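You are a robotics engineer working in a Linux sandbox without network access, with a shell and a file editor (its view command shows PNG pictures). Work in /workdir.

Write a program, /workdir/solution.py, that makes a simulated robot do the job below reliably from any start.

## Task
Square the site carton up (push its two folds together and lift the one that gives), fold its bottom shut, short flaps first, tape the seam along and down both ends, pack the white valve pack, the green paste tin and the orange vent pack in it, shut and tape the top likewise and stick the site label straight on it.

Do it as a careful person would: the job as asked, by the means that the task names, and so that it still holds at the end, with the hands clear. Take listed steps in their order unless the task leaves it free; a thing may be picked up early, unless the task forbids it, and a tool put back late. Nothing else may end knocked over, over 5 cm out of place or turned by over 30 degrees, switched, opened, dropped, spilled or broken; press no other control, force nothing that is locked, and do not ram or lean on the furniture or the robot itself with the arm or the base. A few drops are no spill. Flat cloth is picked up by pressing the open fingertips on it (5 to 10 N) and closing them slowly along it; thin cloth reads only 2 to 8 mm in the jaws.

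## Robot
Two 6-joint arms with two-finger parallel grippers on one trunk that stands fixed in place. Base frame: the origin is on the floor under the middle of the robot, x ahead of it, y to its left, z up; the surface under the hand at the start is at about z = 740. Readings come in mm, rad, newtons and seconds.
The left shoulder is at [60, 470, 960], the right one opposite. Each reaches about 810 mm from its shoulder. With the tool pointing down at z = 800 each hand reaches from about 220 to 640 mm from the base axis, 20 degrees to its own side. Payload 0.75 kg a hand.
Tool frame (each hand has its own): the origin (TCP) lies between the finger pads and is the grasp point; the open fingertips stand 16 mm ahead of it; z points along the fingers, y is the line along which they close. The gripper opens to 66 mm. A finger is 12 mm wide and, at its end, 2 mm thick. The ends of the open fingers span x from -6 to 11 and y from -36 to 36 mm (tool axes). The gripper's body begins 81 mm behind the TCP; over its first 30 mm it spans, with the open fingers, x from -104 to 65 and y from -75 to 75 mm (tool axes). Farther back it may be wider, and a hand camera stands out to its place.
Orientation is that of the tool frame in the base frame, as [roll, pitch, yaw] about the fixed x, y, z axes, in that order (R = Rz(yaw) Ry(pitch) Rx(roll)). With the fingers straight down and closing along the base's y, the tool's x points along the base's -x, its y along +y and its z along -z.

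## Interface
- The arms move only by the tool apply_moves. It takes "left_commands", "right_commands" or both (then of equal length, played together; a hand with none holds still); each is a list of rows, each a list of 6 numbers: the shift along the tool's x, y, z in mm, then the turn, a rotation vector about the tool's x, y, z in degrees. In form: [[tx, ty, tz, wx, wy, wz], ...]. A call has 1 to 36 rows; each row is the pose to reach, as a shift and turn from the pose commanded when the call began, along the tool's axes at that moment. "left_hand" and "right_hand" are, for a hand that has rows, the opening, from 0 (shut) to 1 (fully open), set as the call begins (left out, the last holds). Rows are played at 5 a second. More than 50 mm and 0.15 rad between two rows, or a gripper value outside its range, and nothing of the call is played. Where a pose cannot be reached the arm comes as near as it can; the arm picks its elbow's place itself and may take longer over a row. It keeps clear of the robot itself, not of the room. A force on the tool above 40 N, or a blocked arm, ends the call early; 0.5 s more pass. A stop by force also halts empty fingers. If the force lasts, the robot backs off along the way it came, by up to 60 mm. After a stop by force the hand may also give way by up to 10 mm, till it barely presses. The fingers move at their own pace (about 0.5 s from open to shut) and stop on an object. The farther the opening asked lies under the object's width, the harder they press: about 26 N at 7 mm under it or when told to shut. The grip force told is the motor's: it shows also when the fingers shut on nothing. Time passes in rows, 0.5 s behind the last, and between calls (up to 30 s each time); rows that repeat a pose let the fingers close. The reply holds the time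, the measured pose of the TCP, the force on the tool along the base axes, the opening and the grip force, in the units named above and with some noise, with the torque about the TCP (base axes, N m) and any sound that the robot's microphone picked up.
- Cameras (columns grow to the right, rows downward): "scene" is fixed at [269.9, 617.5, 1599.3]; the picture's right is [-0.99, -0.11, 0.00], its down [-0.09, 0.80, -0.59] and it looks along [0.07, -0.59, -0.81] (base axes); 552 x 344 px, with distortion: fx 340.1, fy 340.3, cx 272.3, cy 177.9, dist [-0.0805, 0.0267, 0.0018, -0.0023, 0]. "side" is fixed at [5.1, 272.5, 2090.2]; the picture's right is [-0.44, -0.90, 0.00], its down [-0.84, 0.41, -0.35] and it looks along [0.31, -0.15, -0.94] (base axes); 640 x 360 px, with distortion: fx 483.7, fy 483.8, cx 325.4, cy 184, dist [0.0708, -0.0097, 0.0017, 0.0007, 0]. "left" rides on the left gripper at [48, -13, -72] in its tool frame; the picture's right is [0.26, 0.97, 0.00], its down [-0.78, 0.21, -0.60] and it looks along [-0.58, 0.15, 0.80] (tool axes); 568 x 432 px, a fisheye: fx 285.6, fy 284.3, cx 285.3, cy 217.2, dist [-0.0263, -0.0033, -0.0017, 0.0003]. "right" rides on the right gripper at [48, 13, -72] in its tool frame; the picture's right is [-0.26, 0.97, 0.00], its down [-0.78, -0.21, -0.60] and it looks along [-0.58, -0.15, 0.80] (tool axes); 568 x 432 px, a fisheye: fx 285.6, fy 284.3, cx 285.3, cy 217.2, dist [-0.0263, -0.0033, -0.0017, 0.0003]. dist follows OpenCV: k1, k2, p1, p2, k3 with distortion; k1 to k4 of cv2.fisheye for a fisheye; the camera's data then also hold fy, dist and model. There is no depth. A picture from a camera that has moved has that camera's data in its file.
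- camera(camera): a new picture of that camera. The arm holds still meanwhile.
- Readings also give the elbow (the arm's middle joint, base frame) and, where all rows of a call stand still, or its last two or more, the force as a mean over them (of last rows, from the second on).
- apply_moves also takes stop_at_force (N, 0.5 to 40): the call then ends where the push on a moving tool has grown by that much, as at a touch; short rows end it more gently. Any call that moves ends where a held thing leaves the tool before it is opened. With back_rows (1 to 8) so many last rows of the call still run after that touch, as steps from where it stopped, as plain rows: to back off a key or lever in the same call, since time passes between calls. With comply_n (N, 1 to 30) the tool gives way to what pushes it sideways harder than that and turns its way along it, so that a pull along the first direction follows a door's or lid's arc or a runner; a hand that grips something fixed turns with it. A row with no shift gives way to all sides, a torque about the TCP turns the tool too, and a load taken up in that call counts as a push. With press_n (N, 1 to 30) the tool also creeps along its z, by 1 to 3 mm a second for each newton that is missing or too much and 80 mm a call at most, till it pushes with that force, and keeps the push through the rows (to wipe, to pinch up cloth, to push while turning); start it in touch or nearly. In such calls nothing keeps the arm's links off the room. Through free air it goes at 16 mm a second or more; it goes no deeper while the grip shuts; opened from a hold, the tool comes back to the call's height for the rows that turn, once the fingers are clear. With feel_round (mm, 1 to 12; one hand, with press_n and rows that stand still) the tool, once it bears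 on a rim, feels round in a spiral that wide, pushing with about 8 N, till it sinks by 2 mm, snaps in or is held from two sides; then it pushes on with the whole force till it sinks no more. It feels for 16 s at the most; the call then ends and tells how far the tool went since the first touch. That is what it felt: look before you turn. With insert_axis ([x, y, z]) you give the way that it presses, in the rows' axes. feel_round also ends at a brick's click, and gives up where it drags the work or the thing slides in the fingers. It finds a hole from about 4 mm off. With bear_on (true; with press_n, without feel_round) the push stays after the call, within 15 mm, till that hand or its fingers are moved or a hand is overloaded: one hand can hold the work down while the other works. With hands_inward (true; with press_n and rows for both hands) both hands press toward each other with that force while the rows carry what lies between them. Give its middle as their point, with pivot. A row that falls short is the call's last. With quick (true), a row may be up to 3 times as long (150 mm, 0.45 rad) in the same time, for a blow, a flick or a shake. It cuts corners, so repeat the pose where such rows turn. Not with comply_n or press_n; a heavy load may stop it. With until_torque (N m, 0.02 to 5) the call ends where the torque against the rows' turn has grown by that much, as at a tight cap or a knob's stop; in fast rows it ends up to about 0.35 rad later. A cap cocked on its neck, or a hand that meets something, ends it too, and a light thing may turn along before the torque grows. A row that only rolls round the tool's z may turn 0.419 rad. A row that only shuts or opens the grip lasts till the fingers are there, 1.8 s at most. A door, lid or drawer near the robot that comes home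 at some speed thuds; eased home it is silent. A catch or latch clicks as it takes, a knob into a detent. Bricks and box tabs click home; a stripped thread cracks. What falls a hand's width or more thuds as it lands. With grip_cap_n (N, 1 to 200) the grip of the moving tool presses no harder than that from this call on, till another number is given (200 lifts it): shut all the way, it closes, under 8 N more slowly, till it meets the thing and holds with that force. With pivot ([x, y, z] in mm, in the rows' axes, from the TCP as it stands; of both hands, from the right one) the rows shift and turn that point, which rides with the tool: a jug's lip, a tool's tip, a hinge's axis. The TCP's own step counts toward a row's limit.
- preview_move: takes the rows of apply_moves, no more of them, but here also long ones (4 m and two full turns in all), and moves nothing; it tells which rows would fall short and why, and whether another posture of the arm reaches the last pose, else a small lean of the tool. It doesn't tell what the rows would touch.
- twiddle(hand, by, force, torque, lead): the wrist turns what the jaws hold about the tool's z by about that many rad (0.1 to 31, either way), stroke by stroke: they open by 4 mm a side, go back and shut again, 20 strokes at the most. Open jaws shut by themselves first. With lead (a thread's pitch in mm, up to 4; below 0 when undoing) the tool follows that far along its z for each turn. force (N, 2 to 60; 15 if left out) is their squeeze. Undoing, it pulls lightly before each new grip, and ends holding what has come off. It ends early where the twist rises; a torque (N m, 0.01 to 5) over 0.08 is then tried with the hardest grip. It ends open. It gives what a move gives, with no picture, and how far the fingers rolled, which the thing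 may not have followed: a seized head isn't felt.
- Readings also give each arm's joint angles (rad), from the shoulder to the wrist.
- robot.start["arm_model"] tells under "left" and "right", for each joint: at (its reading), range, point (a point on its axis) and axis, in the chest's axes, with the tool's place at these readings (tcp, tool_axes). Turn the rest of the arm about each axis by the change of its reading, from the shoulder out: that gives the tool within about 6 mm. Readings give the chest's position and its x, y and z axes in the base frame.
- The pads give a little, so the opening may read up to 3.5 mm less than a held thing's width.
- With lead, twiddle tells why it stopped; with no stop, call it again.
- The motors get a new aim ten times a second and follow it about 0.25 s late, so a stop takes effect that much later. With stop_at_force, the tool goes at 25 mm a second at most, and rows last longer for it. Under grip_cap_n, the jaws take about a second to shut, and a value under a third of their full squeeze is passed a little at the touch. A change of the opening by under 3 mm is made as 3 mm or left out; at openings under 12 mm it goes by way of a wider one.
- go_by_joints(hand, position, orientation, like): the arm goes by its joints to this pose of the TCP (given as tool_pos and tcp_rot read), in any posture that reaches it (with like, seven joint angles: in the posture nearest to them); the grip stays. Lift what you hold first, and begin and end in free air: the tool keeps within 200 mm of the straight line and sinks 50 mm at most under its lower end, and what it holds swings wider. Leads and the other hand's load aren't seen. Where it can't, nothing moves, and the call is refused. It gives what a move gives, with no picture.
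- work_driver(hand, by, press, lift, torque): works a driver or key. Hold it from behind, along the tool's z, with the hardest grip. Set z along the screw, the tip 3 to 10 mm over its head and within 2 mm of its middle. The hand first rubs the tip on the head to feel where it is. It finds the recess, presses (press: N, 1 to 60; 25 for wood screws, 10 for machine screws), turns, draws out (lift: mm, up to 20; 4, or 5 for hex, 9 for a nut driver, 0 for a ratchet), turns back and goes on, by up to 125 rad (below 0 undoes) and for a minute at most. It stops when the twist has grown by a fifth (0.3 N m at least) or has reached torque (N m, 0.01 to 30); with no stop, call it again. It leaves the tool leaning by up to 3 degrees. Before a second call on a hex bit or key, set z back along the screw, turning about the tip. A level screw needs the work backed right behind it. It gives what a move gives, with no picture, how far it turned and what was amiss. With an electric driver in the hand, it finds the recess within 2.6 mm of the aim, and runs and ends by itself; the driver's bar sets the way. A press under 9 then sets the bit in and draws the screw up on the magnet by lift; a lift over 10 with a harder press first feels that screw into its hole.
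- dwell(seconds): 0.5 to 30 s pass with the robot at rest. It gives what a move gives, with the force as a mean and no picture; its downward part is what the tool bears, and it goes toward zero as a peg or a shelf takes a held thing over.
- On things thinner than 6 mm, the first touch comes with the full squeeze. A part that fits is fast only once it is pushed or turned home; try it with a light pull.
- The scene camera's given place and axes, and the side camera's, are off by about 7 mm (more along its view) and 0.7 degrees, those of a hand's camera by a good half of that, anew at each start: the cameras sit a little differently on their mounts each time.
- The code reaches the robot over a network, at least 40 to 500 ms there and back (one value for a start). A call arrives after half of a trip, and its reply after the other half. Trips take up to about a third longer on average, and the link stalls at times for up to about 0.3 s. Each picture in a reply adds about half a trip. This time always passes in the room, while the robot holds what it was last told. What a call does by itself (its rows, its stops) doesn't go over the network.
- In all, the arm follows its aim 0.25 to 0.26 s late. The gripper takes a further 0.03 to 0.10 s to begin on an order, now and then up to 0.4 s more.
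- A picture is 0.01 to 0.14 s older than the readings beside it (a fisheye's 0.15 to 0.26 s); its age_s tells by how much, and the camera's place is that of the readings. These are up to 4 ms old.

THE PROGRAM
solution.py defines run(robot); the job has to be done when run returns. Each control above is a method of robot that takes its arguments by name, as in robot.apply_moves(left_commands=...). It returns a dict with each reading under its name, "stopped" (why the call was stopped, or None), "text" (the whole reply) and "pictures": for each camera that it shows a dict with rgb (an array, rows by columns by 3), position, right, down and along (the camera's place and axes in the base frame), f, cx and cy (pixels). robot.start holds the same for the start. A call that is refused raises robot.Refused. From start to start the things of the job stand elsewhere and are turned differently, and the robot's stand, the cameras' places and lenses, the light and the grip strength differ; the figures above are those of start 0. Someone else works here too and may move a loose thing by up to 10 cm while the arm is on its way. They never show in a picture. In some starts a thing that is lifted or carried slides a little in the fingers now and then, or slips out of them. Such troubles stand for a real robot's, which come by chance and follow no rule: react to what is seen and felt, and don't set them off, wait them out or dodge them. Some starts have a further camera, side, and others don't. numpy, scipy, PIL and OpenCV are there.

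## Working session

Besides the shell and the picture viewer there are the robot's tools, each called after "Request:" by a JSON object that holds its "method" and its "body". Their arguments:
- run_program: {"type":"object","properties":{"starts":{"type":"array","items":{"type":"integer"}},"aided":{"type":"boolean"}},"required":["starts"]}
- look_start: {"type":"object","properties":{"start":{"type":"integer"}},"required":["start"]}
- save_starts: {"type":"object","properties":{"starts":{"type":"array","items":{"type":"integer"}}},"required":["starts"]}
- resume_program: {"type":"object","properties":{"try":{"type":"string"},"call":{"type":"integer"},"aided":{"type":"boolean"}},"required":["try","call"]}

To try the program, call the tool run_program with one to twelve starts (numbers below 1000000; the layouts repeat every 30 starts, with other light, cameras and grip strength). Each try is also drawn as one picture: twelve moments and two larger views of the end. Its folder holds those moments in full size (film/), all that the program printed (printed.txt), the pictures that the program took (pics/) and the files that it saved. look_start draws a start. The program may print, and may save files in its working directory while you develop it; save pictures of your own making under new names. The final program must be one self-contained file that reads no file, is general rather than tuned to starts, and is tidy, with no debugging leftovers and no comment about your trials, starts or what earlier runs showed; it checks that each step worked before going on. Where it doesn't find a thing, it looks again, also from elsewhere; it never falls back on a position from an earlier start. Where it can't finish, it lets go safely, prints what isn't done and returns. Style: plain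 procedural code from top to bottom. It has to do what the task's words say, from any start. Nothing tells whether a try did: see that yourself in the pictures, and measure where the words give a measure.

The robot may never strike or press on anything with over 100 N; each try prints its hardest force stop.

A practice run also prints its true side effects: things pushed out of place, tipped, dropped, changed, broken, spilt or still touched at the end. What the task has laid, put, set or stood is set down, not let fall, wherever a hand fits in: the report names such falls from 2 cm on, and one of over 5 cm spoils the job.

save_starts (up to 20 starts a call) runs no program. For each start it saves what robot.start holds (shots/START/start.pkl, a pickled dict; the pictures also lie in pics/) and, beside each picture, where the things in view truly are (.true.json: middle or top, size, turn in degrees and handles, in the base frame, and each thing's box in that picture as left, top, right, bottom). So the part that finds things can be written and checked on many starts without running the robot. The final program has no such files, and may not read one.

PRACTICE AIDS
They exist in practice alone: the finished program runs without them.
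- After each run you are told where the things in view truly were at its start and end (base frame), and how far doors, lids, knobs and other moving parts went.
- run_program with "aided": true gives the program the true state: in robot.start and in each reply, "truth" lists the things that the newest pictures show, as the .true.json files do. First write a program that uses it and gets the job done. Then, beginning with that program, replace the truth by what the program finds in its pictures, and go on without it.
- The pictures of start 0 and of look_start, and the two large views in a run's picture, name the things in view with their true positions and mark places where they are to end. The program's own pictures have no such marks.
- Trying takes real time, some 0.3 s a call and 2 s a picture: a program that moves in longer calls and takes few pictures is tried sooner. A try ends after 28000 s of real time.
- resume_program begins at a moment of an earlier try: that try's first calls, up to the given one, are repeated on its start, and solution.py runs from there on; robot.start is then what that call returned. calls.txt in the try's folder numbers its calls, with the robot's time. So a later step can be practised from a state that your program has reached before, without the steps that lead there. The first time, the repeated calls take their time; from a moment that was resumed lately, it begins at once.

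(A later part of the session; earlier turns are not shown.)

View /workdir/view/last.png

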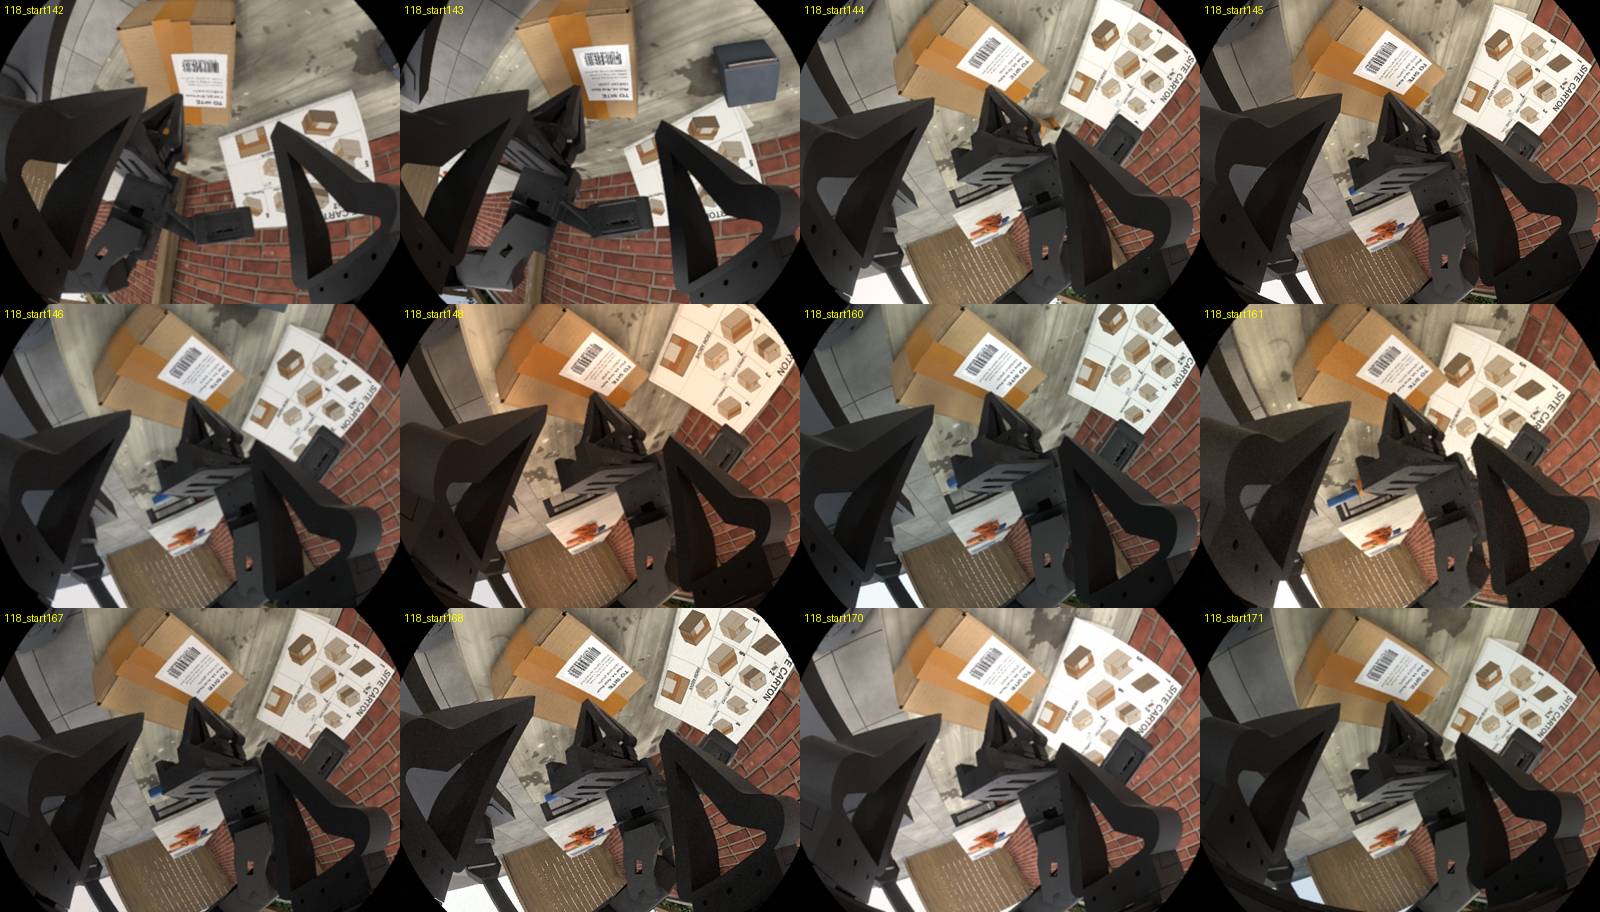

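View /workdir/runs/118_start146/film.png

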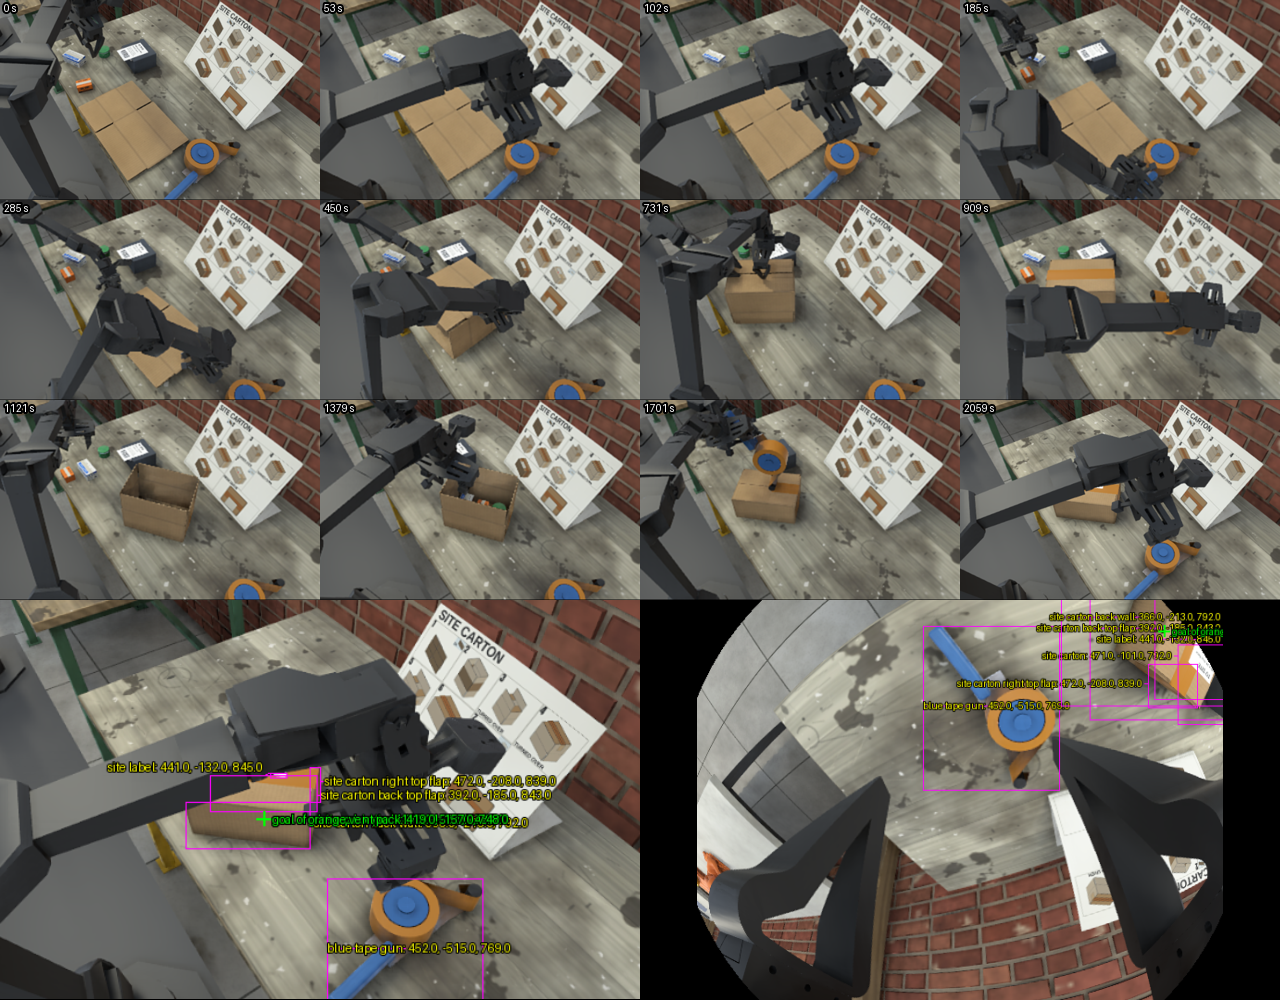

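```bash
cd /workdir && cat /tmp/t140.py 2>/dev/null | head -40; ls state | grep -i -E "rebuilt|140"; ls shots | tr '\n' ' '; awk '{printf "%s %s %s | ", $1,$2,substr($4,1,2)}' runs/113_start140/calls.txt | cut -c600-5200
```

```text
import sys; sys.path.insert(0,'/workdir/tools')
from rebuilt import *
d='113_start140'; rebuild(d)
for n,T in S['at'].items(): print(n,T[:2,3],round(yaw_of(T)))
note('valve pack',placed(373,161,16)); note('paste tin',placed(454,241,0)); note('tape gun',placed(493,-697,5))
V=[pic(d,'270_left'),pic(d,'273_right')]; print(find('flat carton',V,placed(450,-200,-97),200),S['at']['flat carton'][:2,3],yaw_of(S['at']['flat carton']))
note_opened()
def show(tag,r): B=lying_on(r[0]); print(tag,'share %.2f'%r[1],'B',B[:3,3],round(yaw_of(B)),'angle %.0f'%(r[0]['shear']+90),r[0]['upper'],r[0]['lower'])
def see_with(V,**k):
    it=iter(V*3); dev.peer=lambda *a,**k:[next(it)]
    B=lying_on(S['carton']); return dev.see_carton(S['carton'],play_mm=20,others=[lying(B,a) for a in (2,15,28,60,90)])
wrap_fn('fit_carton',lambda r,b,v,*a,**k:show('  fit from %.0f %s'%(b['shear']+90,a[:1]),r))
b=see_with([pic(d,'298_left'),pic(d,'302_right')]); show('opened',(b,0)); B=lying_on(b)
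print(plan_stop(B, tilts=(47, 43, 39, 35), way=UNDER_WALL))
note_carton(lying(B,108)); V=[pic(d,'318_left'),pic(d,'320_right',24)]; dev.fit_carton(S['carton'],V,20)
note_carton(lying(B,60)); b=see_with([pic(d,'326_left'),pic(d,'330_right')]); show('after',(b,0))
rebuilt_113_start130.pkl
rebuilt_113_start140.pkl
0 1 10 1000 1001 1002 1003 1004 1005 1006 1007 1008 1009 1010 1011 1012 1013 1014 1015 1016 1017 1018 1019 1020 1021 1022 1023 1024 1025 1026 1027 1028 1029 1030 1031 1032 1033 1034 1035 1036 1037 1038 1039 11 12 13 130 14 140 15 16 17 18 19 2 20 21 22 23 24 25 26 27 28 29 3 4 5 6 7 8 9  48 114.2 ca | 49 116.4 ap | 50 117.5 dw | 51 117.7 ca | 52 120.1 ap | 53 121.3 dw | 54 121.5 ca | 55 124.3 ap | 56 125.4 dw | 57 125.6 ca | 58 129.6 ap | 59 132.9 ap | 60 134.0 dw | 61 134.2 ca | 62 136.8 ap | 63 139.7 ap | 64 141.6 ap | 65 146.0 ap | 66 148.8 ap | 67 151.3 ap | 68 153.0 ap | 69 154.7 ap | 70 157.0 ap | 71 159.1 ap | 72 160.0 ap | 73 163.9 ap | 74 165.0 dw | 75 165.2 ca | 76 169.4 ap | 77 170.6 dw | 78 170.7 ca | 79 175.4 ap | 80 177.9 ap | 81 179.1 dw | 82 179.2 ca | 83 181.8 ap | 84 185.1 ap | 85 186.8 ap | 86 189.7 ap | 87 192.8 ap | 88 194.5 ap | 89 196.2 ap | 90 198.5 ap | 91 200.5 ap | 92 201.4 ap | 93 203.5 ap | 94 204.7 dw | 95 204.8 ca | 96 210.6 ap | 97 211.8 dw | 98 211.9 ca | 99 214.7 ap | 100 215.6 ap | 101 216.5 ap | 102 217.4 ap | 103 219.2 ap | 104 220.4 dw | 105 220.6 ca | 106 223.9 ap | 107 226.0 dw | 108 227.3 ap | 109 231.2 ap | 110 232.7 ap | 111 236.6 ap | 112 239.4 ap | 113 244.9 ap | 114 246.4 ap | 115 248.5 ap | 116 249.7 dw | 117 249.8 ca | 118 252.6 ap | 119 253.8 dw | 120 254.0 ca | 121 256.8 ap | 122 258.0 dw | 123 258.2 ca | 124 264.3 ap | 125 265.5 dw | 126 265.7 ca | 127 268.3 ap | 128 269.5 dw | 129 269.7 ca | 130 272.5 ap | 131 273.7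 dw | 132 273.8 ca | 133 279.6 ap | 134 280.7 dw | 135 280.9 ca | 136 283.7 ap | 137 284.6 ap | 138 286.5 ap | 139 287.6 dw | 140 287.8 ca | 141 291.0 ap | 142 293.3 ap | 143 295.5 dw | 144 296.7 ap | 145 300.7 ap | 146 302.2 ap | 147 306.1 ap | 148 310.6 ap | 149 315.9 ap | 150 317.4 ap | 151 319.7 ap | 152 320.8 dw | 153 321.0 ca | 154 323.8 ap | 155 325.0 dw | 156 325.1 ca | 157 328.0 ap | 158 329.1 dw | 159 329.3 ca | 160 331.8 ap | 161 332.9 dw | 162 333.1 ca | 163 338.2 ap | 164 339.4 dw | 165 339.6 ca | 166 342.4 ap | 167 343.2 ap | 168 345.1 ap | 169 346.3 dw | 170 346.4 ca | 171 349.4 ap | 172 351.5 ap | 173 352.7 dw | 174 352.9 ca | 175 356.1 ap | 176 357.8 ap | 177 359.3 ap | 178 361.4 ap | 179 362.4 ap | 180 367.4 ap | 181 368.5 dw | 182 368.7 ca | 183 374.9 ap | 184 376.1 dw | 185 376.3 ca | 186 379.1 ap | 187 380.3 dw | 188 380.5 ca | 189 386.2 ap | 190 387.4 dw | 191 387.6 ca | 192 390.4 ap | 193 391.4 ap | 194 393.2 ap | 195 394.4 dw | 196 394.6 ca | 197 397.6 ap | 198 399.3 ap | 199 400.5 dw | 200 400.7 ca | 201 404.0 ap | 202 405.9 ap | 203 407.4 ap | 204 409.4 ap | 205 410.5 ap | 206 413.9 ap | 207 417.9 ap | 208 419.1 dw | 209 419.3 ca | 210 421.6 ap | 211 423.3 ap | 212 424.8 ap | 213 427.5 ap | 214 429.0 ap | 215 430.5 ap | 216 432.3 ap | 217 434.9 ap | 218 436.0 dw | 219 436.2 ca | 220 439.0 ap | 221 440.1 dw | 222 440.3 ca | 223 443.1 ap | 224 444.3 dw | 225 444.4 ca | 226 446.8 ap | 227 448.5 ap | 228 450.0 ap | 229 451.7 ap | 230 453.2 ap | 231 454.6 ap | 232 456.5 ap | 233 457.8 ap | 234 459.0 dw | 235 459.2 ca | 236 462.0 ap | 237 463.1 dw | 238 463.3 ca | 239 467.6 ap | 240 470.1 ap | 241 471.3 dw | 242 471.5 ca | 243 474.1 ap | 244 476.0 ap | 245 477.6 ap | 246 479.5 ap | 247 481.7 ap | 248 483.2 ap | 249 485.3 ap | 250 487.0 ap | 251 488.7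 ap | 252 490.4 ap | 253 492.0 ap | 254 495.5 ap | 255 499.2 ap | 256 503.3 ap | 257 505.8 ap | 258 508.5 ap | 259 510.2 ap | 260 511.3 dw | 261 511.5 ca | 262 514.1 ap | 263 515.6 ap | 264 516.8 dw | 265 516.9 ca | 266 520.6 ap | 267 524.3 ap | 268 526.7 ap | 269 528.5 ap | 270 530.6 ap | 271 535.7 ap | 272 537.9 ap | 273 540.8 ap | 274 544.0 ap | 275 548.8 ap | 276 551.3 ap | 277 555.6 ap | 278 556.8 dw | 279 556.9 ca | 280 558.2 dw | 281 558.4 ca | 282 559.5 ap | 283 563.4 ap | 284 565.8 ap | 285 567.1 ap | 286 568.3 dw | 287 568.5 ca | 288 571.5 ap | 289 572.9 ap | 290 574.1 dw | 291 574.3 ca | 292 581.5 ap | 293 582.7 dw | 294 582.9 ca | 295 584.7 ap | 296 585.8 dw | 297 586.0 ca | 298 594.0 ap | 299 595.2 dw | 300 595.3 ca | 301 597.6 dw | 302 598.9 ap | 303 602.4 ap | 304 603.6 ap | 305 607.5 ap | 306 611.6 ap | 307 615.0 ap | 308 619.1 ap | 309 620.2 dw | 310 620.4 ca | 311 623.0 ap | 312 624.2 dw | 313 624.4 ca | 314 632.2 ap | 315 633.4 dw | 316 633.6 ca | 317 635.9 dw | 318 637.1 ap | 319 640.0 ap | 320 641.3 ap | 321 645.2 ap | 322 649.4 ap | 323 652.7 ap | 324 656.9 ap | 325 658.0 dw | 326 658.2 ca | 327 661.0 ap | 328 662.2 dw | 329 662.3 ca | 330 670.1 ap | 331 671.2 dw | 332 671.4 ca | 333 673.7 dw | 334 675.0 ap | 335 678.0 ap | 336 679.3 ap | 337 683.2 ap | 338 687.3 ap | 339 690.6 ap | 340 695.1 ap | 341 696.2 dw | 342 696.4 ca | 343 699.2 ap | 344 700.4 dw | 345 700.5 ca | 346 704.3 ap | 347 705.4 dw | 348 705.6 ca | 349 707.8 ap | 350 709.0 dw | 351 709.1 ca | 352 714.7 ap | 353 715.8 dw | 354 716.0 ca | 355 719.2 ap | 356 720.4 dw | 357 720.5 ca | 35
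```

Request:
{"method": "run_program", "body": {"starts": [150,151,152,153,154,155,156,157,158,159,162,163]}}

```text
start 150: the program ran to its end; ended at 2098 s after 937 calls; force stops 0; side effects: none; picture: runs/119_start150/film.png
truly, at the start (base frame, mm): site carton middle [462.0, -67.0, 742.0], turned -129.0 degrees; white valve pack middle [324.0, 154.0, 759.0], turned -93.0 degrees; site carton inside top [428.0, -39.0, 818.0], turned -129.0 degrees; green paste tin middle [416.0, 369.0, 758.0], turned 136.0 degrees; orange vent pack middle [303.0, 369.0, 756.0], turned 7.0 degrees; site label middle [481.0, 211.0, 815.0], turned -122.0 degrees; site carton front bottom flap middle [393.0, -11.0, 742.0], turned to 0.0 degrees (shut 90.0, open 0.0); site carton left bottom flap middle [419.0, 14.0, 748.0], turned to 0.0 degrees (shut 90.0, open 0.0); site carton back bottom flap middle [299.0, -127.0, 751.0], turned to 0.0 degrees (shut 90.0, open 0.0); site carton left wall middle [484.0, -40.0, 748.0], turned to 2.0 degrees (shut 90.0, open 0.0); label feeder middle [503.0, 197.0, 777.0], turned -122.0 degrees; site carton back wall middle [368.0, -183.0, 751.0], turned to 178.0 degrees (shut 90.0, open 0.0); site carton left top flap middle [550.0, -94.0, 748.0], turned to 0.0 degrees (shut 90.0, open 0.0); site carton front top flap middle [531.0, -123.0, 742.0], turned to 0.0 degrees (shut 90.0, open 0.0); site carton back top flap middle [437.0, -240.0, 751.0], turned to 0.0 degrees (shut 90.0, open 0.0); carton leaflet middle [729.0, -212.0, 873.0], turned -102.0 degrees
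truly, at the end (base frame, mm): site carton middle [468.0, -94.0, 792.0], turned -42.0 degrees; white valve pack middle [377.0, -101.0, 766.0], turned -128.0 degrees; green paste tin middle [485.0, -172.0, 765.0], turned 107.0 degrees; orange vent pack middle [434.0, -131.0, 759.0], turned 49.0 degrees; site label middle [435.0, -126.0, 845.0], turned -132.0 degrees; blue tape gun middle [434.0, -432.0, 769.0], turned 14.0 degrees; site carton right top flap middle [472.0, -199.0, 839.0], turned to 90.0 degrees (shut 90.0, open 0.0); site carton back top flap middle [390.0, -179.0, 843.0], turned to 90.2 degrees (shut 90.0, open 0.0); site carton back wall middle [364.0, -208.0, 792.0], turned to 89.3 degrees (shut 90.0, open 0.0)
truly, parts that move: site carton front bottom flap turns from 90 (shut) to 0 (open) degrees: 0 at the start, -6.9 to 90.3 on the way, 90 at the end; site carton left bottom flap turns from 90 (shut) to 0 (open) degrees: 0 at the start, 0 to 134.9 on the way, 89.7 at the end; site carton back bottom flap turns from 90 (shut) to 0 (open) degrees: 0 at the start, -0.4 to 90.3 on the way, 90 at the end; site carton left wall turns from 90 (shut) to 0 (open) degrees: 2 at the start, 2 to 135 on the way, 90.7 at the end; site carton back wall turns from 90 (shut) to 0 (open) degrees: 178 at the start, 45 to 178 on the way, 89.3 at the end; site carton left top flap turns from 90 (shut) to 0 (open) degrees: 0 at the start, 0 to 127.5 on the way, 90 at the end; site carton front top flap turns from 90 (shut) to 0 (open) degrees: 0 at the start, -0.9 to 90.3 on the way, 90.3 at the end; site carton back top flap turns from 90 (shut) to 0 (open) degrees: 0 at the start, -1.1 to 90.3 on the way, 90.2 at the end
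Mishap: stopped in row 12 (right hand): the held thing left the tool; the commanded pose is now the measured one
Tape: 227 mm along the seam, and down the ends 50 mm and 50 mm
Mishap: the valve pack is no longer where it was
Tape: 227 mm along the seam, and down the ends 50 mm and 50 mm
Label: 0.2 degrees askew
The carton is packed, taped and labelled.

start 151: the program ran to its end; ended at 1722 s after 819 calls; force stops 0; side effects: none; picture: runs/119_start151/film.png
truly, at the start (base frame, mm): site carton middle [291.0, -157.0, 742.0], turned -75.0 degrees; white valve pack middle [283.0, 148.0, 759.0], turned -95.0 degrees; site carton inside top [248.0, -169.0, 818.0], turned -75.0 degrees; green paste tin middle [378.0, 182.0, 758.0], turned 69.0 degrees; orange vent pack middle [307.0, 46.0, 756.0], turned -37.0 degrees; site label middle [499.0, 118.0, 815.0], turned -79.0 degrees; site carton left wall middle [282.0, -123.0, 748.0], turned to 2.0 degrees (shut 90.0, open 0.0); site carton left top flap middle [364.0, -101.0, 748.0], turned to 0.0 degrees (shut 90.0, open 0.0); site carton front top flap middle [377.0, -134.0, 742.0], turned to 0.0 degrees (shut 90.0, open 0.0); site carton left bottom flap middle [200.0, -145.0, 748.0], turned to 0.0 degrees (shut 90.0, open 0.0); site carton front bottom flap middle [205.0, -180.0, 742.0], turned to 0.0 degrees (shut 90.0, open 0.0); site carton back wall middle [329.0, -302.0, 751.0], turned to 178.0 degrees (shut 90.0, open 0.0); site carton back top flap middle [415.0, -279.0, 751.0], turned to 0.0 degrees (shut 90.0, open 0.0); label feeder middle [524.0, 123.0, 777.0], turned -79.0 degrees; site carton back bottom flap middle [244.0, -325.0, 751.0], turned to 0.0 degrees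 (shut 90.0, open 0.0); site carton right wall middle [339.0, -336.0, 744.0], turned to 2.0 degrees (shut 90.0, open 0.0)
truly, at the end (base frame, mm): site carton middle [471.0, -107.0, 792.0], turned -43.0 degrees; white valve pack middle [382.0, -108.0, 766.0], turned -132.0 degrees; green paste tin middle [491.0, -184.0, 765.0], turned 59.0 degrees; orange vent pack middle [437.0, -142.0, 759.0], turned -132.0 degrees; site label middle [439.0, -138.0, 845.0], turned -133.0 degrees; blue tape gun middle [472.0, -487.0, 769.0], turned 9.0 degrees; site carton back top flap middle [391.0, -190.0, 843.0], turned to 90.2 degrees (shut 90.0, open 0.0); site carton right top flap middle [472.0, -213.0, 839.0], turned to 89.9 degrees (shut 90.0, open 0.0); site carton back wall middle [365.0, -218.0, 792.0], turned to 89.6 degrees (shut 90.0, open 0.0)
truly, parts that move: site carton left wall turns from 90 (shut) to 0 (open) degrees: 2 at the start, 2 to 135 on the way, 90.4 at the end; site carton left top flap turns from 90 (shut) to 0 (open) degrees: 0 at the start, 0 to 125.2 on the way, 89.9 at the end; site carton front top flap turns from 90 (shut) to 0 (open) degrees: 0 at the start, -0.8 to 90.3 on the way, 90.3 at the end; site carton left bottom flap turns from 90 (shut) to 0 (open) degrees: 0 at the start, 0 to 145.8 on the way, 89.7 at the end; site carton front bottom flap turns from 90 (shut) to 0 (open) degrees: 0 at the start, -6.4 to 90.3 on the way, 90 at the end; site carton back wall turns from 90 (shut) to 0 (open) degrees: 178 at the start, 45 to 178 on the way, 89.6 at the end; site carton back top flap turns from 90 (shut) to 0 (open) degrees: 0 at the start, -1.3 to 90.3 on the way, 90.2 at the end; site carton back bottom flap turns from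 90 (shut) to 0 (open) degrees: 0 at the start, -0.5 to 90.3 on the way, 90 at the end
Tape: 227 mm along the seam, and down the ends 50 mm and 50 mm
Tape: 227 mm along the seam, and down the ends 50 mm and 50 mm
Label: 0.4 degrees askew
The carton is packed, taped and labelled.

start 152: the program ran to its end; ended at 1858 s after 863 calls; force stops 0; side effects: none; picture: runs/119_start152/film.png
truly, at the start (base frame, mm): site carton middle [440.0, -182.0, 742.0], turned -64.0 degrees; white valve pack middle [422.0, 49.0, 759.0], turned -157.0 degrees; site carton inside top [400.0, -202.0, 818.0], turned -64.0 degrees; green paste tin middle [297.0, 72.0, 758.0], turned 47.0 degrees; orange vent pack middle [311.0, 218.0, 756.0], turned 43.0 degrees; site label middle [556.0, 100.0, 815.0], turned -59.0 degrees; site carton left bottom flap middle [348.0, -188.0, 748.0], turned to 0.0 degrees (shut 90.0, open 0.0); site carton front bottom flap middle [361.0, -221.0, 742.0], turned to 0.0 degrees (shut 90.0, open 0.0); site carton left wall middle [425.0, -150.0, 748.0], turned to 2.0 degrees (shut 90.0, open 0.0); label feeder middle [578.0, 113.0, 777.0], turned -59.0 degrees; site carton left top flap middle [501.0, -113.0, 748.0], turned to 0.0 degrees (shut 90.0, open 0.0); site carton front top flap middle [520.0, -142.0, 742.0], turned to 0.0 degrees (shut 90.0, open 0.0); site carton back bottom flap middle [427.0, -356.0, 751.0], turned to 0.0 degrees (shut 90.0, open 0.0); site carton back wall middle [507.0, -316.0, 751.0], turned to 178.0 degrees (shut 90.0, open 0.0); site carton back top flap middle [586.0, -277.0, 751.0], turned to 0.0 degrees (shut 90.0, open 0.0)
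truly, at the end (base frame, mm): site carton middle [466.0, -105.0, 792.0], turned -41.0 degrees; white valve pack middle [377.0, -113.0, 766.0], turned -129.0 degrees; green paste tin middle [487.0, -182.0, 765.0], turned 107.0 degrees; orange vent pack middle [433.0, -144.0, 759.0], turned 48.0 degrees; site label middle [439.0, -137.0, 845.0], turned -131.0 degrees; blue tape gun middle [469.0, -557.0, 769.0], turned 28.0 degrees; site carton back top flap middle [390.0, -192.0, 843.0], turned to 90.2 degrees (shut 90.0, open 0.0); site carton right top flap middle [471.0, -211.0, 839.0], turned to 90.0 degrees (shut 90.0, open 0.0); site carton back wall middle [365.0, -221.0, 792.0], turned to 89.7 degrees (shut 90.0, open 0.0)
truly, parts that move: site carton left bottom flap turns from 90 (shut) to 0 (open) degrees: 0 at the start, -0.2 to 136.9 on the way, 89.7 at the end; site carton front bottom flap turns from 90 (shut) to 0 (open) degrees: 0 at the start, -7.6 to 90.3 on the way, 90 at the end; site carton left wall turns from 90 (shut) to 0 (open) degrees: 2 at the start, 2 to 135 on the way, 90.3 at the end; site carton left top flap turns from 90 (shut) to 0 (open) degrees: 0 at the start, 0 to 127.5 on the way, 90 at the end; site carton front top flap turns from 90 (shut) to 0 (open) degrees: 0 at the start, -1.9 to 90.3 on the way, 90.3 at the end; site carton back bottom flap turns from 90 (shut) to 0 (open) degrees: 0 at the start, -0.4 to 90.3 on the way, 90 at the end; site carton back wall turns from 90 (shut) to 0 (open) degrees: 178 at the start, 45 to 178 on the way, 89.7 at the end; site carton back top flap turns from 90 (shut) to 0 (open) degrees: 0 at the start, -1 to 90.3 on the way, 90.2 at the end
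Tape: 227 mm along the seam, and down the ends 50 mm and 50 mm
Tape: 227 mm along the seam, and down the ends 50 mm and 50 mm
Label: -0.0 degrees askew
The carton is packed, taped and labelled.

start 153: the program ran to its end; ended at 1867 s after 926 calls; force stops 0; side effects: none; picture: runs/119_start153/film.png
truly, at the start (base frame, mm): site carton middle [415.0, 25.0, 742.0], turned -90.0 degrees; white valve pack middle [358.0, 182.0, 759.0], turned 168.0 degrees; site carton inside top [370.0, 25.0, 818.0], turned -90.0 degrees; green paste tin middle [583.0, 135.0, 758.0], turned -13.0 degrees; orange vent pack middle [320.0, 335.0, 756.0], turned 154.0 degrees; site label middle [530.0, 250.0, 815.0], turned -90.0 degrees; label feeder middle [556.0, 250.0, 777.0], turned -90.0 degrees; site carton front bottom flap middle [326.0, 25.0, 742.0], turned to 0.0 degrees (shut 90.0, open 0.0); site carton back bottom flap middle [326.0, -125.0, 751.0], turned to 0.0 degrees (shut 90.0, open 0.0); site carton left bottom flap middle [330.0, 60.0, 748.0], turned to 0.0 degrees (shut 90.0, open 0.0); site carton right bottom flap middle [330.0, -160.0, 744.0], turned to -0.0 degrees (shut 90.0, open 0.0); site carton back wall middle [415.0, -125.0, 751.0], turned to 178.0 degrees (shut 90.0, open 0.0); site carton left wall middle [415.0, 60.0, 748.0], turned to 2.0 degrees (shut 90.0, open 0.0); site carton right wall middle [415.0, -160.0, 744.0], turned to 2.0 degrees (shut 90.0, open 0.0); site carton left top flap middle [500.0, 60.0, 748.0], turned to 0.0 degrees (shut 90.0, open 0.0); site carton front top flap middle [504.0, 25.0, 742.0], turned to 0.0 degrees (shut 90.0, open 0.0)
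truly, at the end (base frame, mm): site carton middle [472.0, -104.0, 792.0], turned -42.0 degrees; white valve pack middle [382.0, -109.0, 766.0], turned 50.0 degrees; site carton inside top [421.0, -161.0, 748.0], turned -42.0 degrees; green paste tin middle [491.0, -180.0, 765.0], turned -99.0 degrees; orange vent pack middle [437.0, -143.0, 759.0], turned 47.0 degrees; site label middle [440.0, -135.0, 845.0], turned -132.0 degrees; blue tape gun middle [433.0, -380.0, 769.0], turned 4.0 degrees; site carton back top flap middle [394.0, -188.0, 843.0], turned to 90.2 degrees (shut 90.0, open 0.0); site carton right top flap middle [475.0, -210.0, 839.0], turned to 90.0 degrees (shut 90.0, open 0.0); site carton back wall middle [368.0, -217.0, 792.0], turned to 89.6 degrees (shut 90.0, open 0.0)
truly, parts that move: site carton front bottom flap turns from 90 (shut) to 0 (open) degrees: 0 at the start, -4.8 to 90.3 on the way, 90 at the end; site carton back bottom flap turns from 90 (shut) to 0 (open) degrees: 0 at the start, 0 to 90.3 on the way, 90 at the end; site carton left bottom flap turns from 90 (shut) to 0 (open) degrees: 0 at the start, 0 to 131 on the way, 89.7 at the end; site carton right bottom flap turns from 90 (shut) to 0 (open) degrees: -0 at the start, -0 to 132.5 on the way, 89.7 at the end; site carton back wall turns from 90 (shut) to 0 (open) degrees: 178 at the start, 45 to 178 on the way, 89.6 at the end; site carton left wall turns from 90 (shut) to 0 (open) degrees: 2 at the start, 2 to 135 on the way, 90.4 at the end; site carton right wall turns from 90 (shut) to 0 (open) degrees: 2 at the start, 2 to 135 on the way, 90.4 at the end; site carton left top flap turns from 90 (shut) to 0 (open) degrees: 0 at the start, 0 to 127.2 on the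 way, 90 at the end
Tape: 227 mm along the seam, and down the ends 50 mm and 50 mm
Mishap: the valve pack is no longer where it was
Tape: 227 mm along the seam, and down the ends 50 mm and 50 mm
Label: 0.4 degrees askew
The carton is packed, taped and labelled.

start 154: the program ran to its end; ended at 1811 s after 876 calls; force stops 0; side effects: none; picture: runs/119_start154/film.png
truly, at the start (base frame, mm): site carton middle [415.0, -75.0, 742.0], turned -90.0 degrees; white valve pack middle [558.0, 272.0, 759.0], turned -89.0 degrees; site carton inside top [370.0, -75.0, 818.0], turned -90.0 degrees; green paste tin middle [315.0, 92.0, 758.0], turned 2.0 degrees; orange vent pack middle [402.0, 265.0, 756.0], turned -163.0 degrees; site label middle [530.0, 150.0, 815.0], turned -90.0 degrees; site carton back bottom flap middle [326.0, -225.0, 751.0], turned to 0.0 degrees (shut 90.0, open 0.0); site carton front bottom flap middle [326.0, -75.0, 742.0], turned to 0.0 degrees (shut 90.0, open 0.0); site carton left bottom flap middle [330.0, -40.0, 748.0], turned to 0.0 degrees (shut 90.0, open 0.0); site carton back wall middle [415.0, -225.0, 751.0], turned to 178.0 degrees (shut 90.0, open 0.0); site carton left wall middle [415.0, -40.0, 748.0], turned to 2.0 degrees (shut 90.0, open 0.0); site carton back top flap middle [504.0, -225.0, 751.0], turned to 0.0 degrees (shut 90.0, open 0.0); site carton front top flap middle [504.0, -75.0, 742.0], turned to 0.0 degrees (shut 90.0, open 0.0); site carton left top flap middle [500.0, -40.0, 748.0], turned to 0.0 degrees (shut 90.0, open 0.0); label feeder middle [556.0, 150.0, 777.0], turned -90.0 degrees; blue tape gun middle [419.0, -481.0, 769.0], turned 10.0 degrees
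truly, at the end (base frame, mm): site carton middle [466.0, -94.0, 792.0], turned -43.0 degrees; white valve pack middle [369.0, -100.0, 766.0], turned -131.0 degrees; site carton inside top [414.0, -150.0, 748.0], turned -43.0 degrees; green paste tin middle [479.0, -176.0, 765.0], turned 1.0 degrees; orange vent pack middle [430.0, -132.0, 759.0], turned -132.0 degrees; site label middle [433.0, -121.0, 845.0], turned -132.0 degrees; blue tape gun middle [442.0, -481.0, 769.0], turned 10.0 degrees; site carton right top flap middle [468.0, -199.0, 839.0], turned to 90.0 degrees (shut 90.0, open 0.0); site carton back top flap middle [386.0, -177.0, 843.0], turned to 90.1 degrees (shut 90.0, open 0.0); site carton back wall middle [360.0, -206.0, 792.0], turned to 89.4 degrees (shut 90.0, open 0.0)
truly, parts that move: site carton back bottom flap turns from 90 (shut) to 0 (open) degrees: 0 at the start, -0.3 to 90.3 on the way, 90 at the end; site carton front bottom flap turns from 90 (shut) to 0 (open) degrees: 0 at the start, -5.1 to 90.3 on the way, 90 at the end; site carton left bottom flap turns from 90 (shut) to 0 (open) degrees: 0 at the start, 0 to 136.6 on the way, 89.7 at the end; site carton back wall turns from 90 (shut) to 0 (open) degrees: 178 at the start, 45 to 178 on the way, 89.4 at the end; site carton left wall turns from 90 (shut) to 0 (open) degrees: 2 at the start, 2 to 135 on the way, 90.6 at the end; site carton back top flap turns from 90 (shut) to 0 (open) degrees: 0 at the start, -1.6 to 90.3 on the way, 90.1 at the end; site carton front top flap turns from 90 (shut) to 0 (open) degrees: 0 at the start, -1.8 to 90.3 on the way, 90.3 at the end; site carton left top flap turns from 90 (shut) to 0 (open) degrees: 0 at the start, -0.2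 to 126.9 on the way, 90 at the end
Tape: 227 mm along the seam, and down the ends 50 mm and 50 mm
Mishap: the valve pack is no longer where it was
Tape: 227 mm along the seam, and down the ends 50 mm and 50 mm
Label: 0.4 degrees askew
The carton is packed, taped and labelled.

start 155: the program ran to its end; ended at 1857 s after 898 calls; force stops 0; side effects: none; picture: runs/119_start155/film.png
truly, at the start (base frame, mm): site carton middle [423.0, -116.0, 742.0], turned -94.0 degrees; white valve pack middle [445.0, 146.0, 759.0], turned 69.0 degrees; site carton inside top [378.0, -113.0, 818.0], turned -94.0 degrees; green paste tin middle [532.0, 293.0, 758.0], turned 38.0 degrees; orange vent pack middle [309.0, 281.0, 756.0], turned -130.0 degrees; site label middle [562.0, 133.0, 815.0], turned -76.0 degrees; site carton left bottom flap middle [340.0, -75.0, 748.0], turned to 0.0 degrees (shut 90.0, open 0.0); site carton front bottom flap middle [334.0, -110.0, 742.0], turned to 0.0 degrees (shut 90.0, open 0.0); site carton left wall middle [425.0, -81.0, 748.0], turned to 2.0 degrees (shut 90.0, open 0.0); label feeder middle [588.0, 139.0, 777.0], turned -76.0 degrees; site carton back bottom flap middle [325.0, -260.0, 751.0], turned to 0.0 degrees (shut 90.0, open 0.0); site carton back wall middle [414.0, -265.0, 751.0], turned to 178.0 degrees (shut 90.0, open 0.0); site carton left top flap middle [510.0, -86.0, 748.0], turned to 0.0 degrees (shut 90.0, open 0.0); site carton front top flap middle [512.0, -121.0, 742.0], turned to 0.0 degrees (shut 90.0, open 0.0); site carton back top flap middle [502.0, -271.0, 751.0], turned to 0.0 degrees (shut 90.0, open 0.0); carton leaflet middle [677.0, -189.0, 873.0], turned -102.0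 degrees
truly, at the end (base frame, mm): site carton middle [459.0, -97.0, 792.0], turned -41.0 degrees; white valve pack middle [370.0, -106.0, 766.0], turned 51.0 degrees; green paste tin middle [484.0, -174.0, 765.0], turned 27.0 degrees; orange vent pack middle [425.0, -139.0, 759.0], turned -131.0 degrees; site label middle [429.0, -129.0, 845.0], turned -131.0 degrees; blue tape gun middle [501.0, -512.0, 769.0], turned -1.0 degrees; site carton back top flap middle [382.0, -184.0, 843.0], turned to 90.2 degrees (shut 90.0, open 0.0); site carton right top flap middle [464.0, -203.0, 839.0], turned to 90.0 degrees (shut 90.0, open 0.0); site carton back wall middle [357.0, -213.0, 792.0], turned to 89.6 degrees (shut 90.0, open 0.0)
truly, parts that move: site carton left bottom flap turns from 90 (shut) to 0 (open) degrees: 0 at the start, 0 to 132.4 on the way, 89.7 at the end; site carton front bottom flap turns from 90 (shut) to 0 (open) degrees: 0 at the start, -7.4 to 90.3 on the way, 90 at the end; site carton left wall turns from 90 (shut) to 0 (open) degrees: 2 at the start, 2 to 135 on the way, 90.4 at the end; site carton back bottom flap turns from 90 (shut) to 0 (open) degrees: 0 at the start, -0.7 to 90.3 on the way, 90 at the end; site carton back wall turns from 90 (shut) to 0 (open) degrees: 178 at the start, 45 to 178 on the way, 89.6 at the end; site carton left top flap turns from 90 (shut) to 0 (open) degrees: 0 at the start, 0 to 125.7 on the way, 90 at the end; site carton front top flap turns from 90 (shut) to 0 (open) degrees: 0 at the start, -1.8 to 90.3 on the way, 90.3 at the end; site carton back top flap turns from 90 (shut) to 0 (open) degrees: 0 at the start, -2 to 90.3 on the way, 90.2 at the end
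Tape: 227 mm along the seam, and down the ends 50 mm and 50 mm
Tape: 227 mm along the seam, and down the ends 50 mm and 50 mm
Label: 0.2 degrees askew
The carton is packed, taped and labelled.

start 156: the program ran to its end; ended at 2095 s after 958 calls; force stops 0; side effects: none; picture: runs/119_start156/film.png
truly, at the start (base frame, mm): white valve pack middle [357.0, 89.0, 759.0], turned 55.0 degrees; site carton inside top [484.0, -220.0, 818.0], turned -101.0 degrees; green paste tin middle [457.0, 204.0, 758.0], turned -17.0 degrees; orange vent pack middle [562.0, 146.0, 756.0], turned -82.0 degrees; site label middle [580.0, 0.0, 815.0], turned -90.0 degrees; site carton front bottom flap middle [441.0, -211.0, 742.0], turned to 0.0 degrees (shut 90.0, open 0.0); site carton left bottom flap middle [452.0, -178.0, 748.0], turned to 0.0 degrees (shut 90.0, open 0.0); site carton back bottom flap middle [413.0, -359.0, 751.0], turned to 0.0 degrees (shut 90.0, open 0.0); site carton right bottom flap middle [410.0, -394.0, 744.0], turned to -0.0 degrees (shut 90.0, open 0.0); site carton left wall middle [535.0, -194.0, 748.0], turned to 2.0 degrees (shut 90.0, open 0.0); label feeder middle [606.0, 0.0, 777.0], turned -90.0 degrees; site carton back wall middle [500.0, -376.0, 751.0], turned to 178.0 degrees (shut 90.0, open 0.0); site carton left top flap middle [618.0, -210.0, 748.0], turned to 0.0 degrees (shut 90.0, open 0.0); site carton front top flap middle [615.0, -245.0, 742.0], turned to 0.0 degrees (shut 90.0, open 0.0); site carton back top flap middle [587.0, -392.0, 751.0], turned to 0.0 degrees (shut 90.0, open 0.0)
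truly, at the end (base frame, mm): site carton middle [480.0, -95.0, 792.0], turned -37.0 degrees; white valve pack middle [395.0, -107.0, 766.0], turned 54.0 degrees; site carton inside top [434.0, -157.0, 748.0], turned -37.0 degrees; green paste tin middle [516.0, -177.0, 765.0], turned -18.0 degrees; orange vent pack middle [450.0, -135.0, 759.0], turned -125.0 degrees; site label middle [453.0, -130.0, 845.0], turned -127.0 degrees; blue tape gun middle [472.0, -631.0, 769.0], turned 9.0 degrees; site carton back top flap middle [411.0, -188.0, 843.0], turned to 90.1 degrees (shut 90.0, open 0.0); site carton back wall middle [388.0, -218.0, 792.0], turned to 90.1 degrees (shut 90.0, open 0.0); site carton right top flap middle [493.0, -201.0, 839.0], turned to 89.9 degrees (shut 90.0, open 0.0)
truly, parts that move: site carton front bottom flap turns from 90 (shut) to 0 (open) degrees: 0 at the start, -7.2 to 90.3 on the way, 90 at the end; site carton left bottom flap turns from 90 (shut) to 0 (open) degrees: 0 at the start, 0 to 135.4 on the way, 89.7 at the end; site carton back bottom flap turns from 90 (shut) to 0 (open) degrees: 0 at the start, -0.4 to 90.3 on the way, 90 at the end; site carton right bottom flap turns from 90 (shut) to 0 (open) degrees: -0 at the start, -0 to 139.1 on the way, 89.7 at the end; site carton left wall turns from 90 (shut) to 0 (open) degrees: 2 at the start, 2 to 134.4 on the way, 89.9 at the end; site carton back wall turns from 90 (shut) to 0 (open) degrees: 178 at the start, 45.6 to 178 on the way, 90.1 at the end; site carton left top flap turns from 90 (shut) to 0 (open) degrees: 0 at the start, 0 to 126.5 on the way, 89.9 at the end; site carton front top flap turns from 90 (shut) to 0 (open) degrees: 0 at the start,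 -1.5 to 90.3 on the way, 90.3 at the end
Mishap: stopped in row 18 (right hand): the held thing left the tool; the commanded pose is now the measured one
Tape: 227 mm along the seam, and down the ends 50 mm and 50 mm
Mishap: something is in the left hand's way
Tape: 227 mm along the seam, and down the ends 50 mm and 50 mm
Label: -0.0 degrees askew
The carton is packed, taped and labelled.

start 157: the program ran to its end; ended at 1985 s after 886 calls; force stops 0; side effects: none; picture: runs/119_start157/film.png
truly, at the start (base frame, mm): site carton middle [436.0, -107.0, 742.0], turned -86.0 degrees; white valve pack middle [322.0, 173.0, 759.0], turned 131.0 degrees; site carton inside top [391.0, -109.0, 818.0], turned -86.0 degrees; green paste tin middle [375.0, 342.0, 758.0], turned 79.0 degrees; orange vent pack middle [456.0, 257.0, 756.0], turned -59.0 degrees; site label middle [560.0, 132.0, 815.0], turned -72.0 degrees; site carton left bottom flap middle [349.0, -77.0, 748.0], turned to 0.0 degrees (shut 90.0, open 0.0); site carton front bottom flap middle [347.0, -112.0, 742.0], turned to 0.0 degrees (shut 90.0, open 0.0); site carton left wall middle [434.0, -72.0, 748.0], turned to 2.0 degrees (shut 90.0, open 0.0); site carton back bottom flap middle [357.0, -262.0, 751.0], turned to 0.0 degrees (shut 90.0, open 0.0); site carton back wall middle [445.0, -256.0, 751.0], turned to 178.0 degrees (shut 90.0, open 0.0); site carton right bottom flap middle [363.0, -297.0, 744.0], turned to -0.0 degrees (shut 90.0, open 0.0); site carton left top flap middle [518.0, -66.0, 748.0], turned to 0.0 degrees (shut 90.0, open 0.0); site carton front top flap middle [524.0, -101.0, 742.0], turned to 0.0 degrees (shut 90.0, open 0.0); site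 carton right wall middle [447.0, -291.0, 744.0], turned to 2.0 degrees (shut 90.0, open 0.0); site carton back top flap middle [534.0, -251.0, 751.0], turned to 0.0 degrees (shut 90.0, open 0.0)
truly, at the end (base frame, mm): site carton middle [462.0, -96.0, 792.0], turned -41.0 degrees; white valve pack middle [368.0, -101.0, 766.0], turned -131.0 degrees; site carton inside top [411.0, -153.0, 748.0], turned -41.0 degrees; green paste tin middle [480.0, -171.0, 765.0], turned 50.0 degrees; orange vent pack middle [427.0, -132.0, 759.0], turned 49.0 degrees; site label middle [431.0, -126.0, 845.0], turned -131.0 degrees; blue tape gun middle [458.0, -466.0, 769.0], turned 22.0 degrees; site carton back top flap middle [383.0, -180.0, 843.0], turned to 90.2 degrees (shut 90.0, open 0.0); site carton right top flap middle [466.0, -200.0, 839.0], turned to 90.0 degrees (shut 90.0, open 0.0); site carton back wall middle [358.0, -209.0, 792.0], turned to 88.7 degrees (shut 90.0, open 0.0)
truly, parts that move: site carton left bottom flap turns from 90 (shut) to 0 (open) degrees: 0 at the start, 0 to 137.6 on the way, 89.7 at the end; site carton front bottom flap turns from 90 (shut) to 0 (open) degrees: 0 at the start, -6.1 to 90.3 on the way, 90 at the end; site carton left wall turns from 90 (shut) to 0 (open) degrees: 2 at the start, 2 to 134.2 on the way, 91.3 at the end; site carton back bottom flap turns from 90 (shut) to 0 (open) degrees: 0 at the start, -0.3 to 90.3 on the way, 90 at the end; site carton back wall turns from 90 (shut) to 0 (open) degrees: 178 at the start, 45.8 to 178 on the way, 88.7 at the end; site carton right bottom flap turns from 90 (shut) to 0 (open) degrees: -0 at the start, -0 to 136.2 on the way, 89.7 at the end; site carton left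 top flap turns from 90 (shut) to 0 (open) degrees: 0 at the start, -0.4 to 126.4 on the way, 90 at the end; site carton front top flap turns from 90 (shut) to 0 (open) degrees: 0 at the start, -0.8 to 90.3 on the way, 90.3 at the end
Tape: 227 mm along the seam, and down the ends 50 mm and 50 mm
Tape: 227 mm along the seam, and down the ends 50 mm and 50 mm
Label: 0.4 degrees askew
The carton is packed, taped and labelled.

start 158: the program ran to its end; ended at 1863 s after 871 calls; force stops 0; side effects: none; picture: runs/119_start158/film.png
truly, at the start (base frame, mm): white valve pack middle [437.0, 188.0, 759.0], turned 77.0 degrees; site carton inside top [492.0, -154.0, 818.0], turned -95.0 degrees; green paste tin middle [501.0, 67.0, 758.0], turned -51.0 degrees; orange vent pack middle [617.0, 264.0, 756.0], turned -139.0 degrees; site label middle [630.0, 100.0, 815.0], turned -90.0 degrees; site carton left bottom flap middle [455.0, -115.0, 748.0], turned to 0.0 degrees (shut 90.0, open 0.0); site carton front bottom flap middle [448.0, -150.0, 742.0], turned to 0.0 degrees (shut 90.0, open 0.0); site carton back bottom flap middle [436.0, -299.0, 751.0], turned to 0.0 degrees (shut 90.0, open 0.0); site carton left wall middle [540.0, -122.0, 748.0], turned to 2.0 degrees (shut 90.0, open 0.0); site carton back wall middle [525.0, -307.0, 751.0], turned to 178.0 degrees (shut 90.0, open 0.0); site carton left top flap middle [624.0, -129.0, 748.0], turned to 0.0 degrees (shut 90.0, open 0.0); site carton front top flap middle [625.0, -165.0, 742.0], turned to 0.0 degrees (shut 90.0, open 0.0); site carton back top flap middle [613.0, -314.0, 751.0], turned to 0.0 degrees (shut 90.0, open 0.0)
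truly, at the end (base frame, mm): site carton middle [511.0, -85.0, 792.0], turned -35.0 degrees; white valve pack middle [423.0, -99.0, 766.0], turned 57.0 degrees; site carton inside top [467.0, -148.0, 748.0], turned -35.0 degrees; green paste tin middle [537.0, -159.0, 765.0], turned -59.0 degrees; orange vent pack middle [482.0, -127.0, 759.0], turned -123.0 degrees; site label middle [484.0, -119.0, 845.0], turned -125.0 degrees; blue tape gun middle [518.0, -531.0, 769.0], turned 10.0 degrees; site carton back top flap middle [445.0, -179.0, 843.0], turned to 90.2 degrees (shut 90.0, open 0.0); site carton back wall middle [423.0, -210.0, 792.0], turned to 89.9 degrees (shut 90.0, open 0.0)
truly, parts that move: site carton left bottom flap turns from 90 (shut) to 0 (open) degrees: 0 at the start, 0 to 133.4 on the way, 89.7 at the end; site carton front bottom flap turns from 90 (shut) to 0 (open) degrees: 0 at the start, -7.4 to 90.3 on the way, 90 at the end; site carton back bottom flap turns from 90 (shut) to 0 (open) degrees: 0 at the start, -1.9 to 90.3 on the way, 90 at the end; site carton left wall turns from 90 (shut) to 0 (open) degrees: 2 at the start, 2 to 134.6 on the way, 90.1 at the end; site carton back wall turns from 90 (shut) to 0 (open) degrees: 178 at the start, 45.4 to 178 on the way, 89.9 at the end; site carton left top flap turns from 90 (shut) to 0 (open) degrees: 0 at the start, 0 to 127 on the way, 90 at the end; site carton front top flap turns from 90 (shut) to 0 (open) degrees: 0 at the start, -0.6 to 90.3 on the way, 90.3 at the end; site carton back top flap turns from 90 (shut) to 0 (open) degrees: 0 at the start, -1.1 to 90.3 on the way, 90.2 at the end
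Tape: 227 mm along the seam, and down the ends 50 mm and 50 mm
Mishap: the paste tin was not caught squarely
Tape: 227 mm along the seam, and down the ends 50 mm and 50 mm
Label: 0.5 degrees askew
The carton is packed, taped and labelled.

start 159: the program ran to its end; ended at 1790 s after 892 calls; force stops 0; side effects: none; picture: runs/119_start159/film.png
truly, at the start (base frame, mm): white valve pack middle [384.0, 36.0, 759.0], turned -36.0 degrees; site carton inside top [461.0, -220.0, 818.0], turned -74.0 degrees; green paste tin middle [350.0, 196.0, 758.0], turned 153.0 degrees; orange vent pack middle [520.0, 145.0, 756.0], turned -163.0 degrees; site label middle [580.0, 0.0, 815.0], turned -90.0 degrees; site carton left bottom flap middle [413.0, -198.0, 748.0], turned to 0.0 degrees (shut 90.0, open 0.0); site carton front bottom flap middle [419.0, -233.0, 742.0], turned to 0.0 degrees (shut 90.0, open 0.0); site carton left wall middle [494.0, -174.0, 748.0], turned to 2.0 degrees (shut 90.0, open 0.0); site carton left top flap middle [576.0, -150.0, 748.0], turned to 0.0 degrees (shut 90.0, open 0.0); site carton back bottom flap middle [462.0, -376.0, 751.0], turned to 0.0 degrees (shut 90.0, open 0.0); site carton front top flap middle [589.0, -182.0, 742.0], turned to 0.0 degrees (shut 90.0, open 0.0); label feeder middle [606.0, 0.0, 777.0], turned -90.0 degrees; site carton back wall middle [547.0, -351.0, 751.0], turned to 178.0 degrees (shut 90.0, open 0.0); site carton right bottom flap middle [475.0, -409.0, 744.0], turned to -0.0 degrees (shut 90.0, open 0.0)
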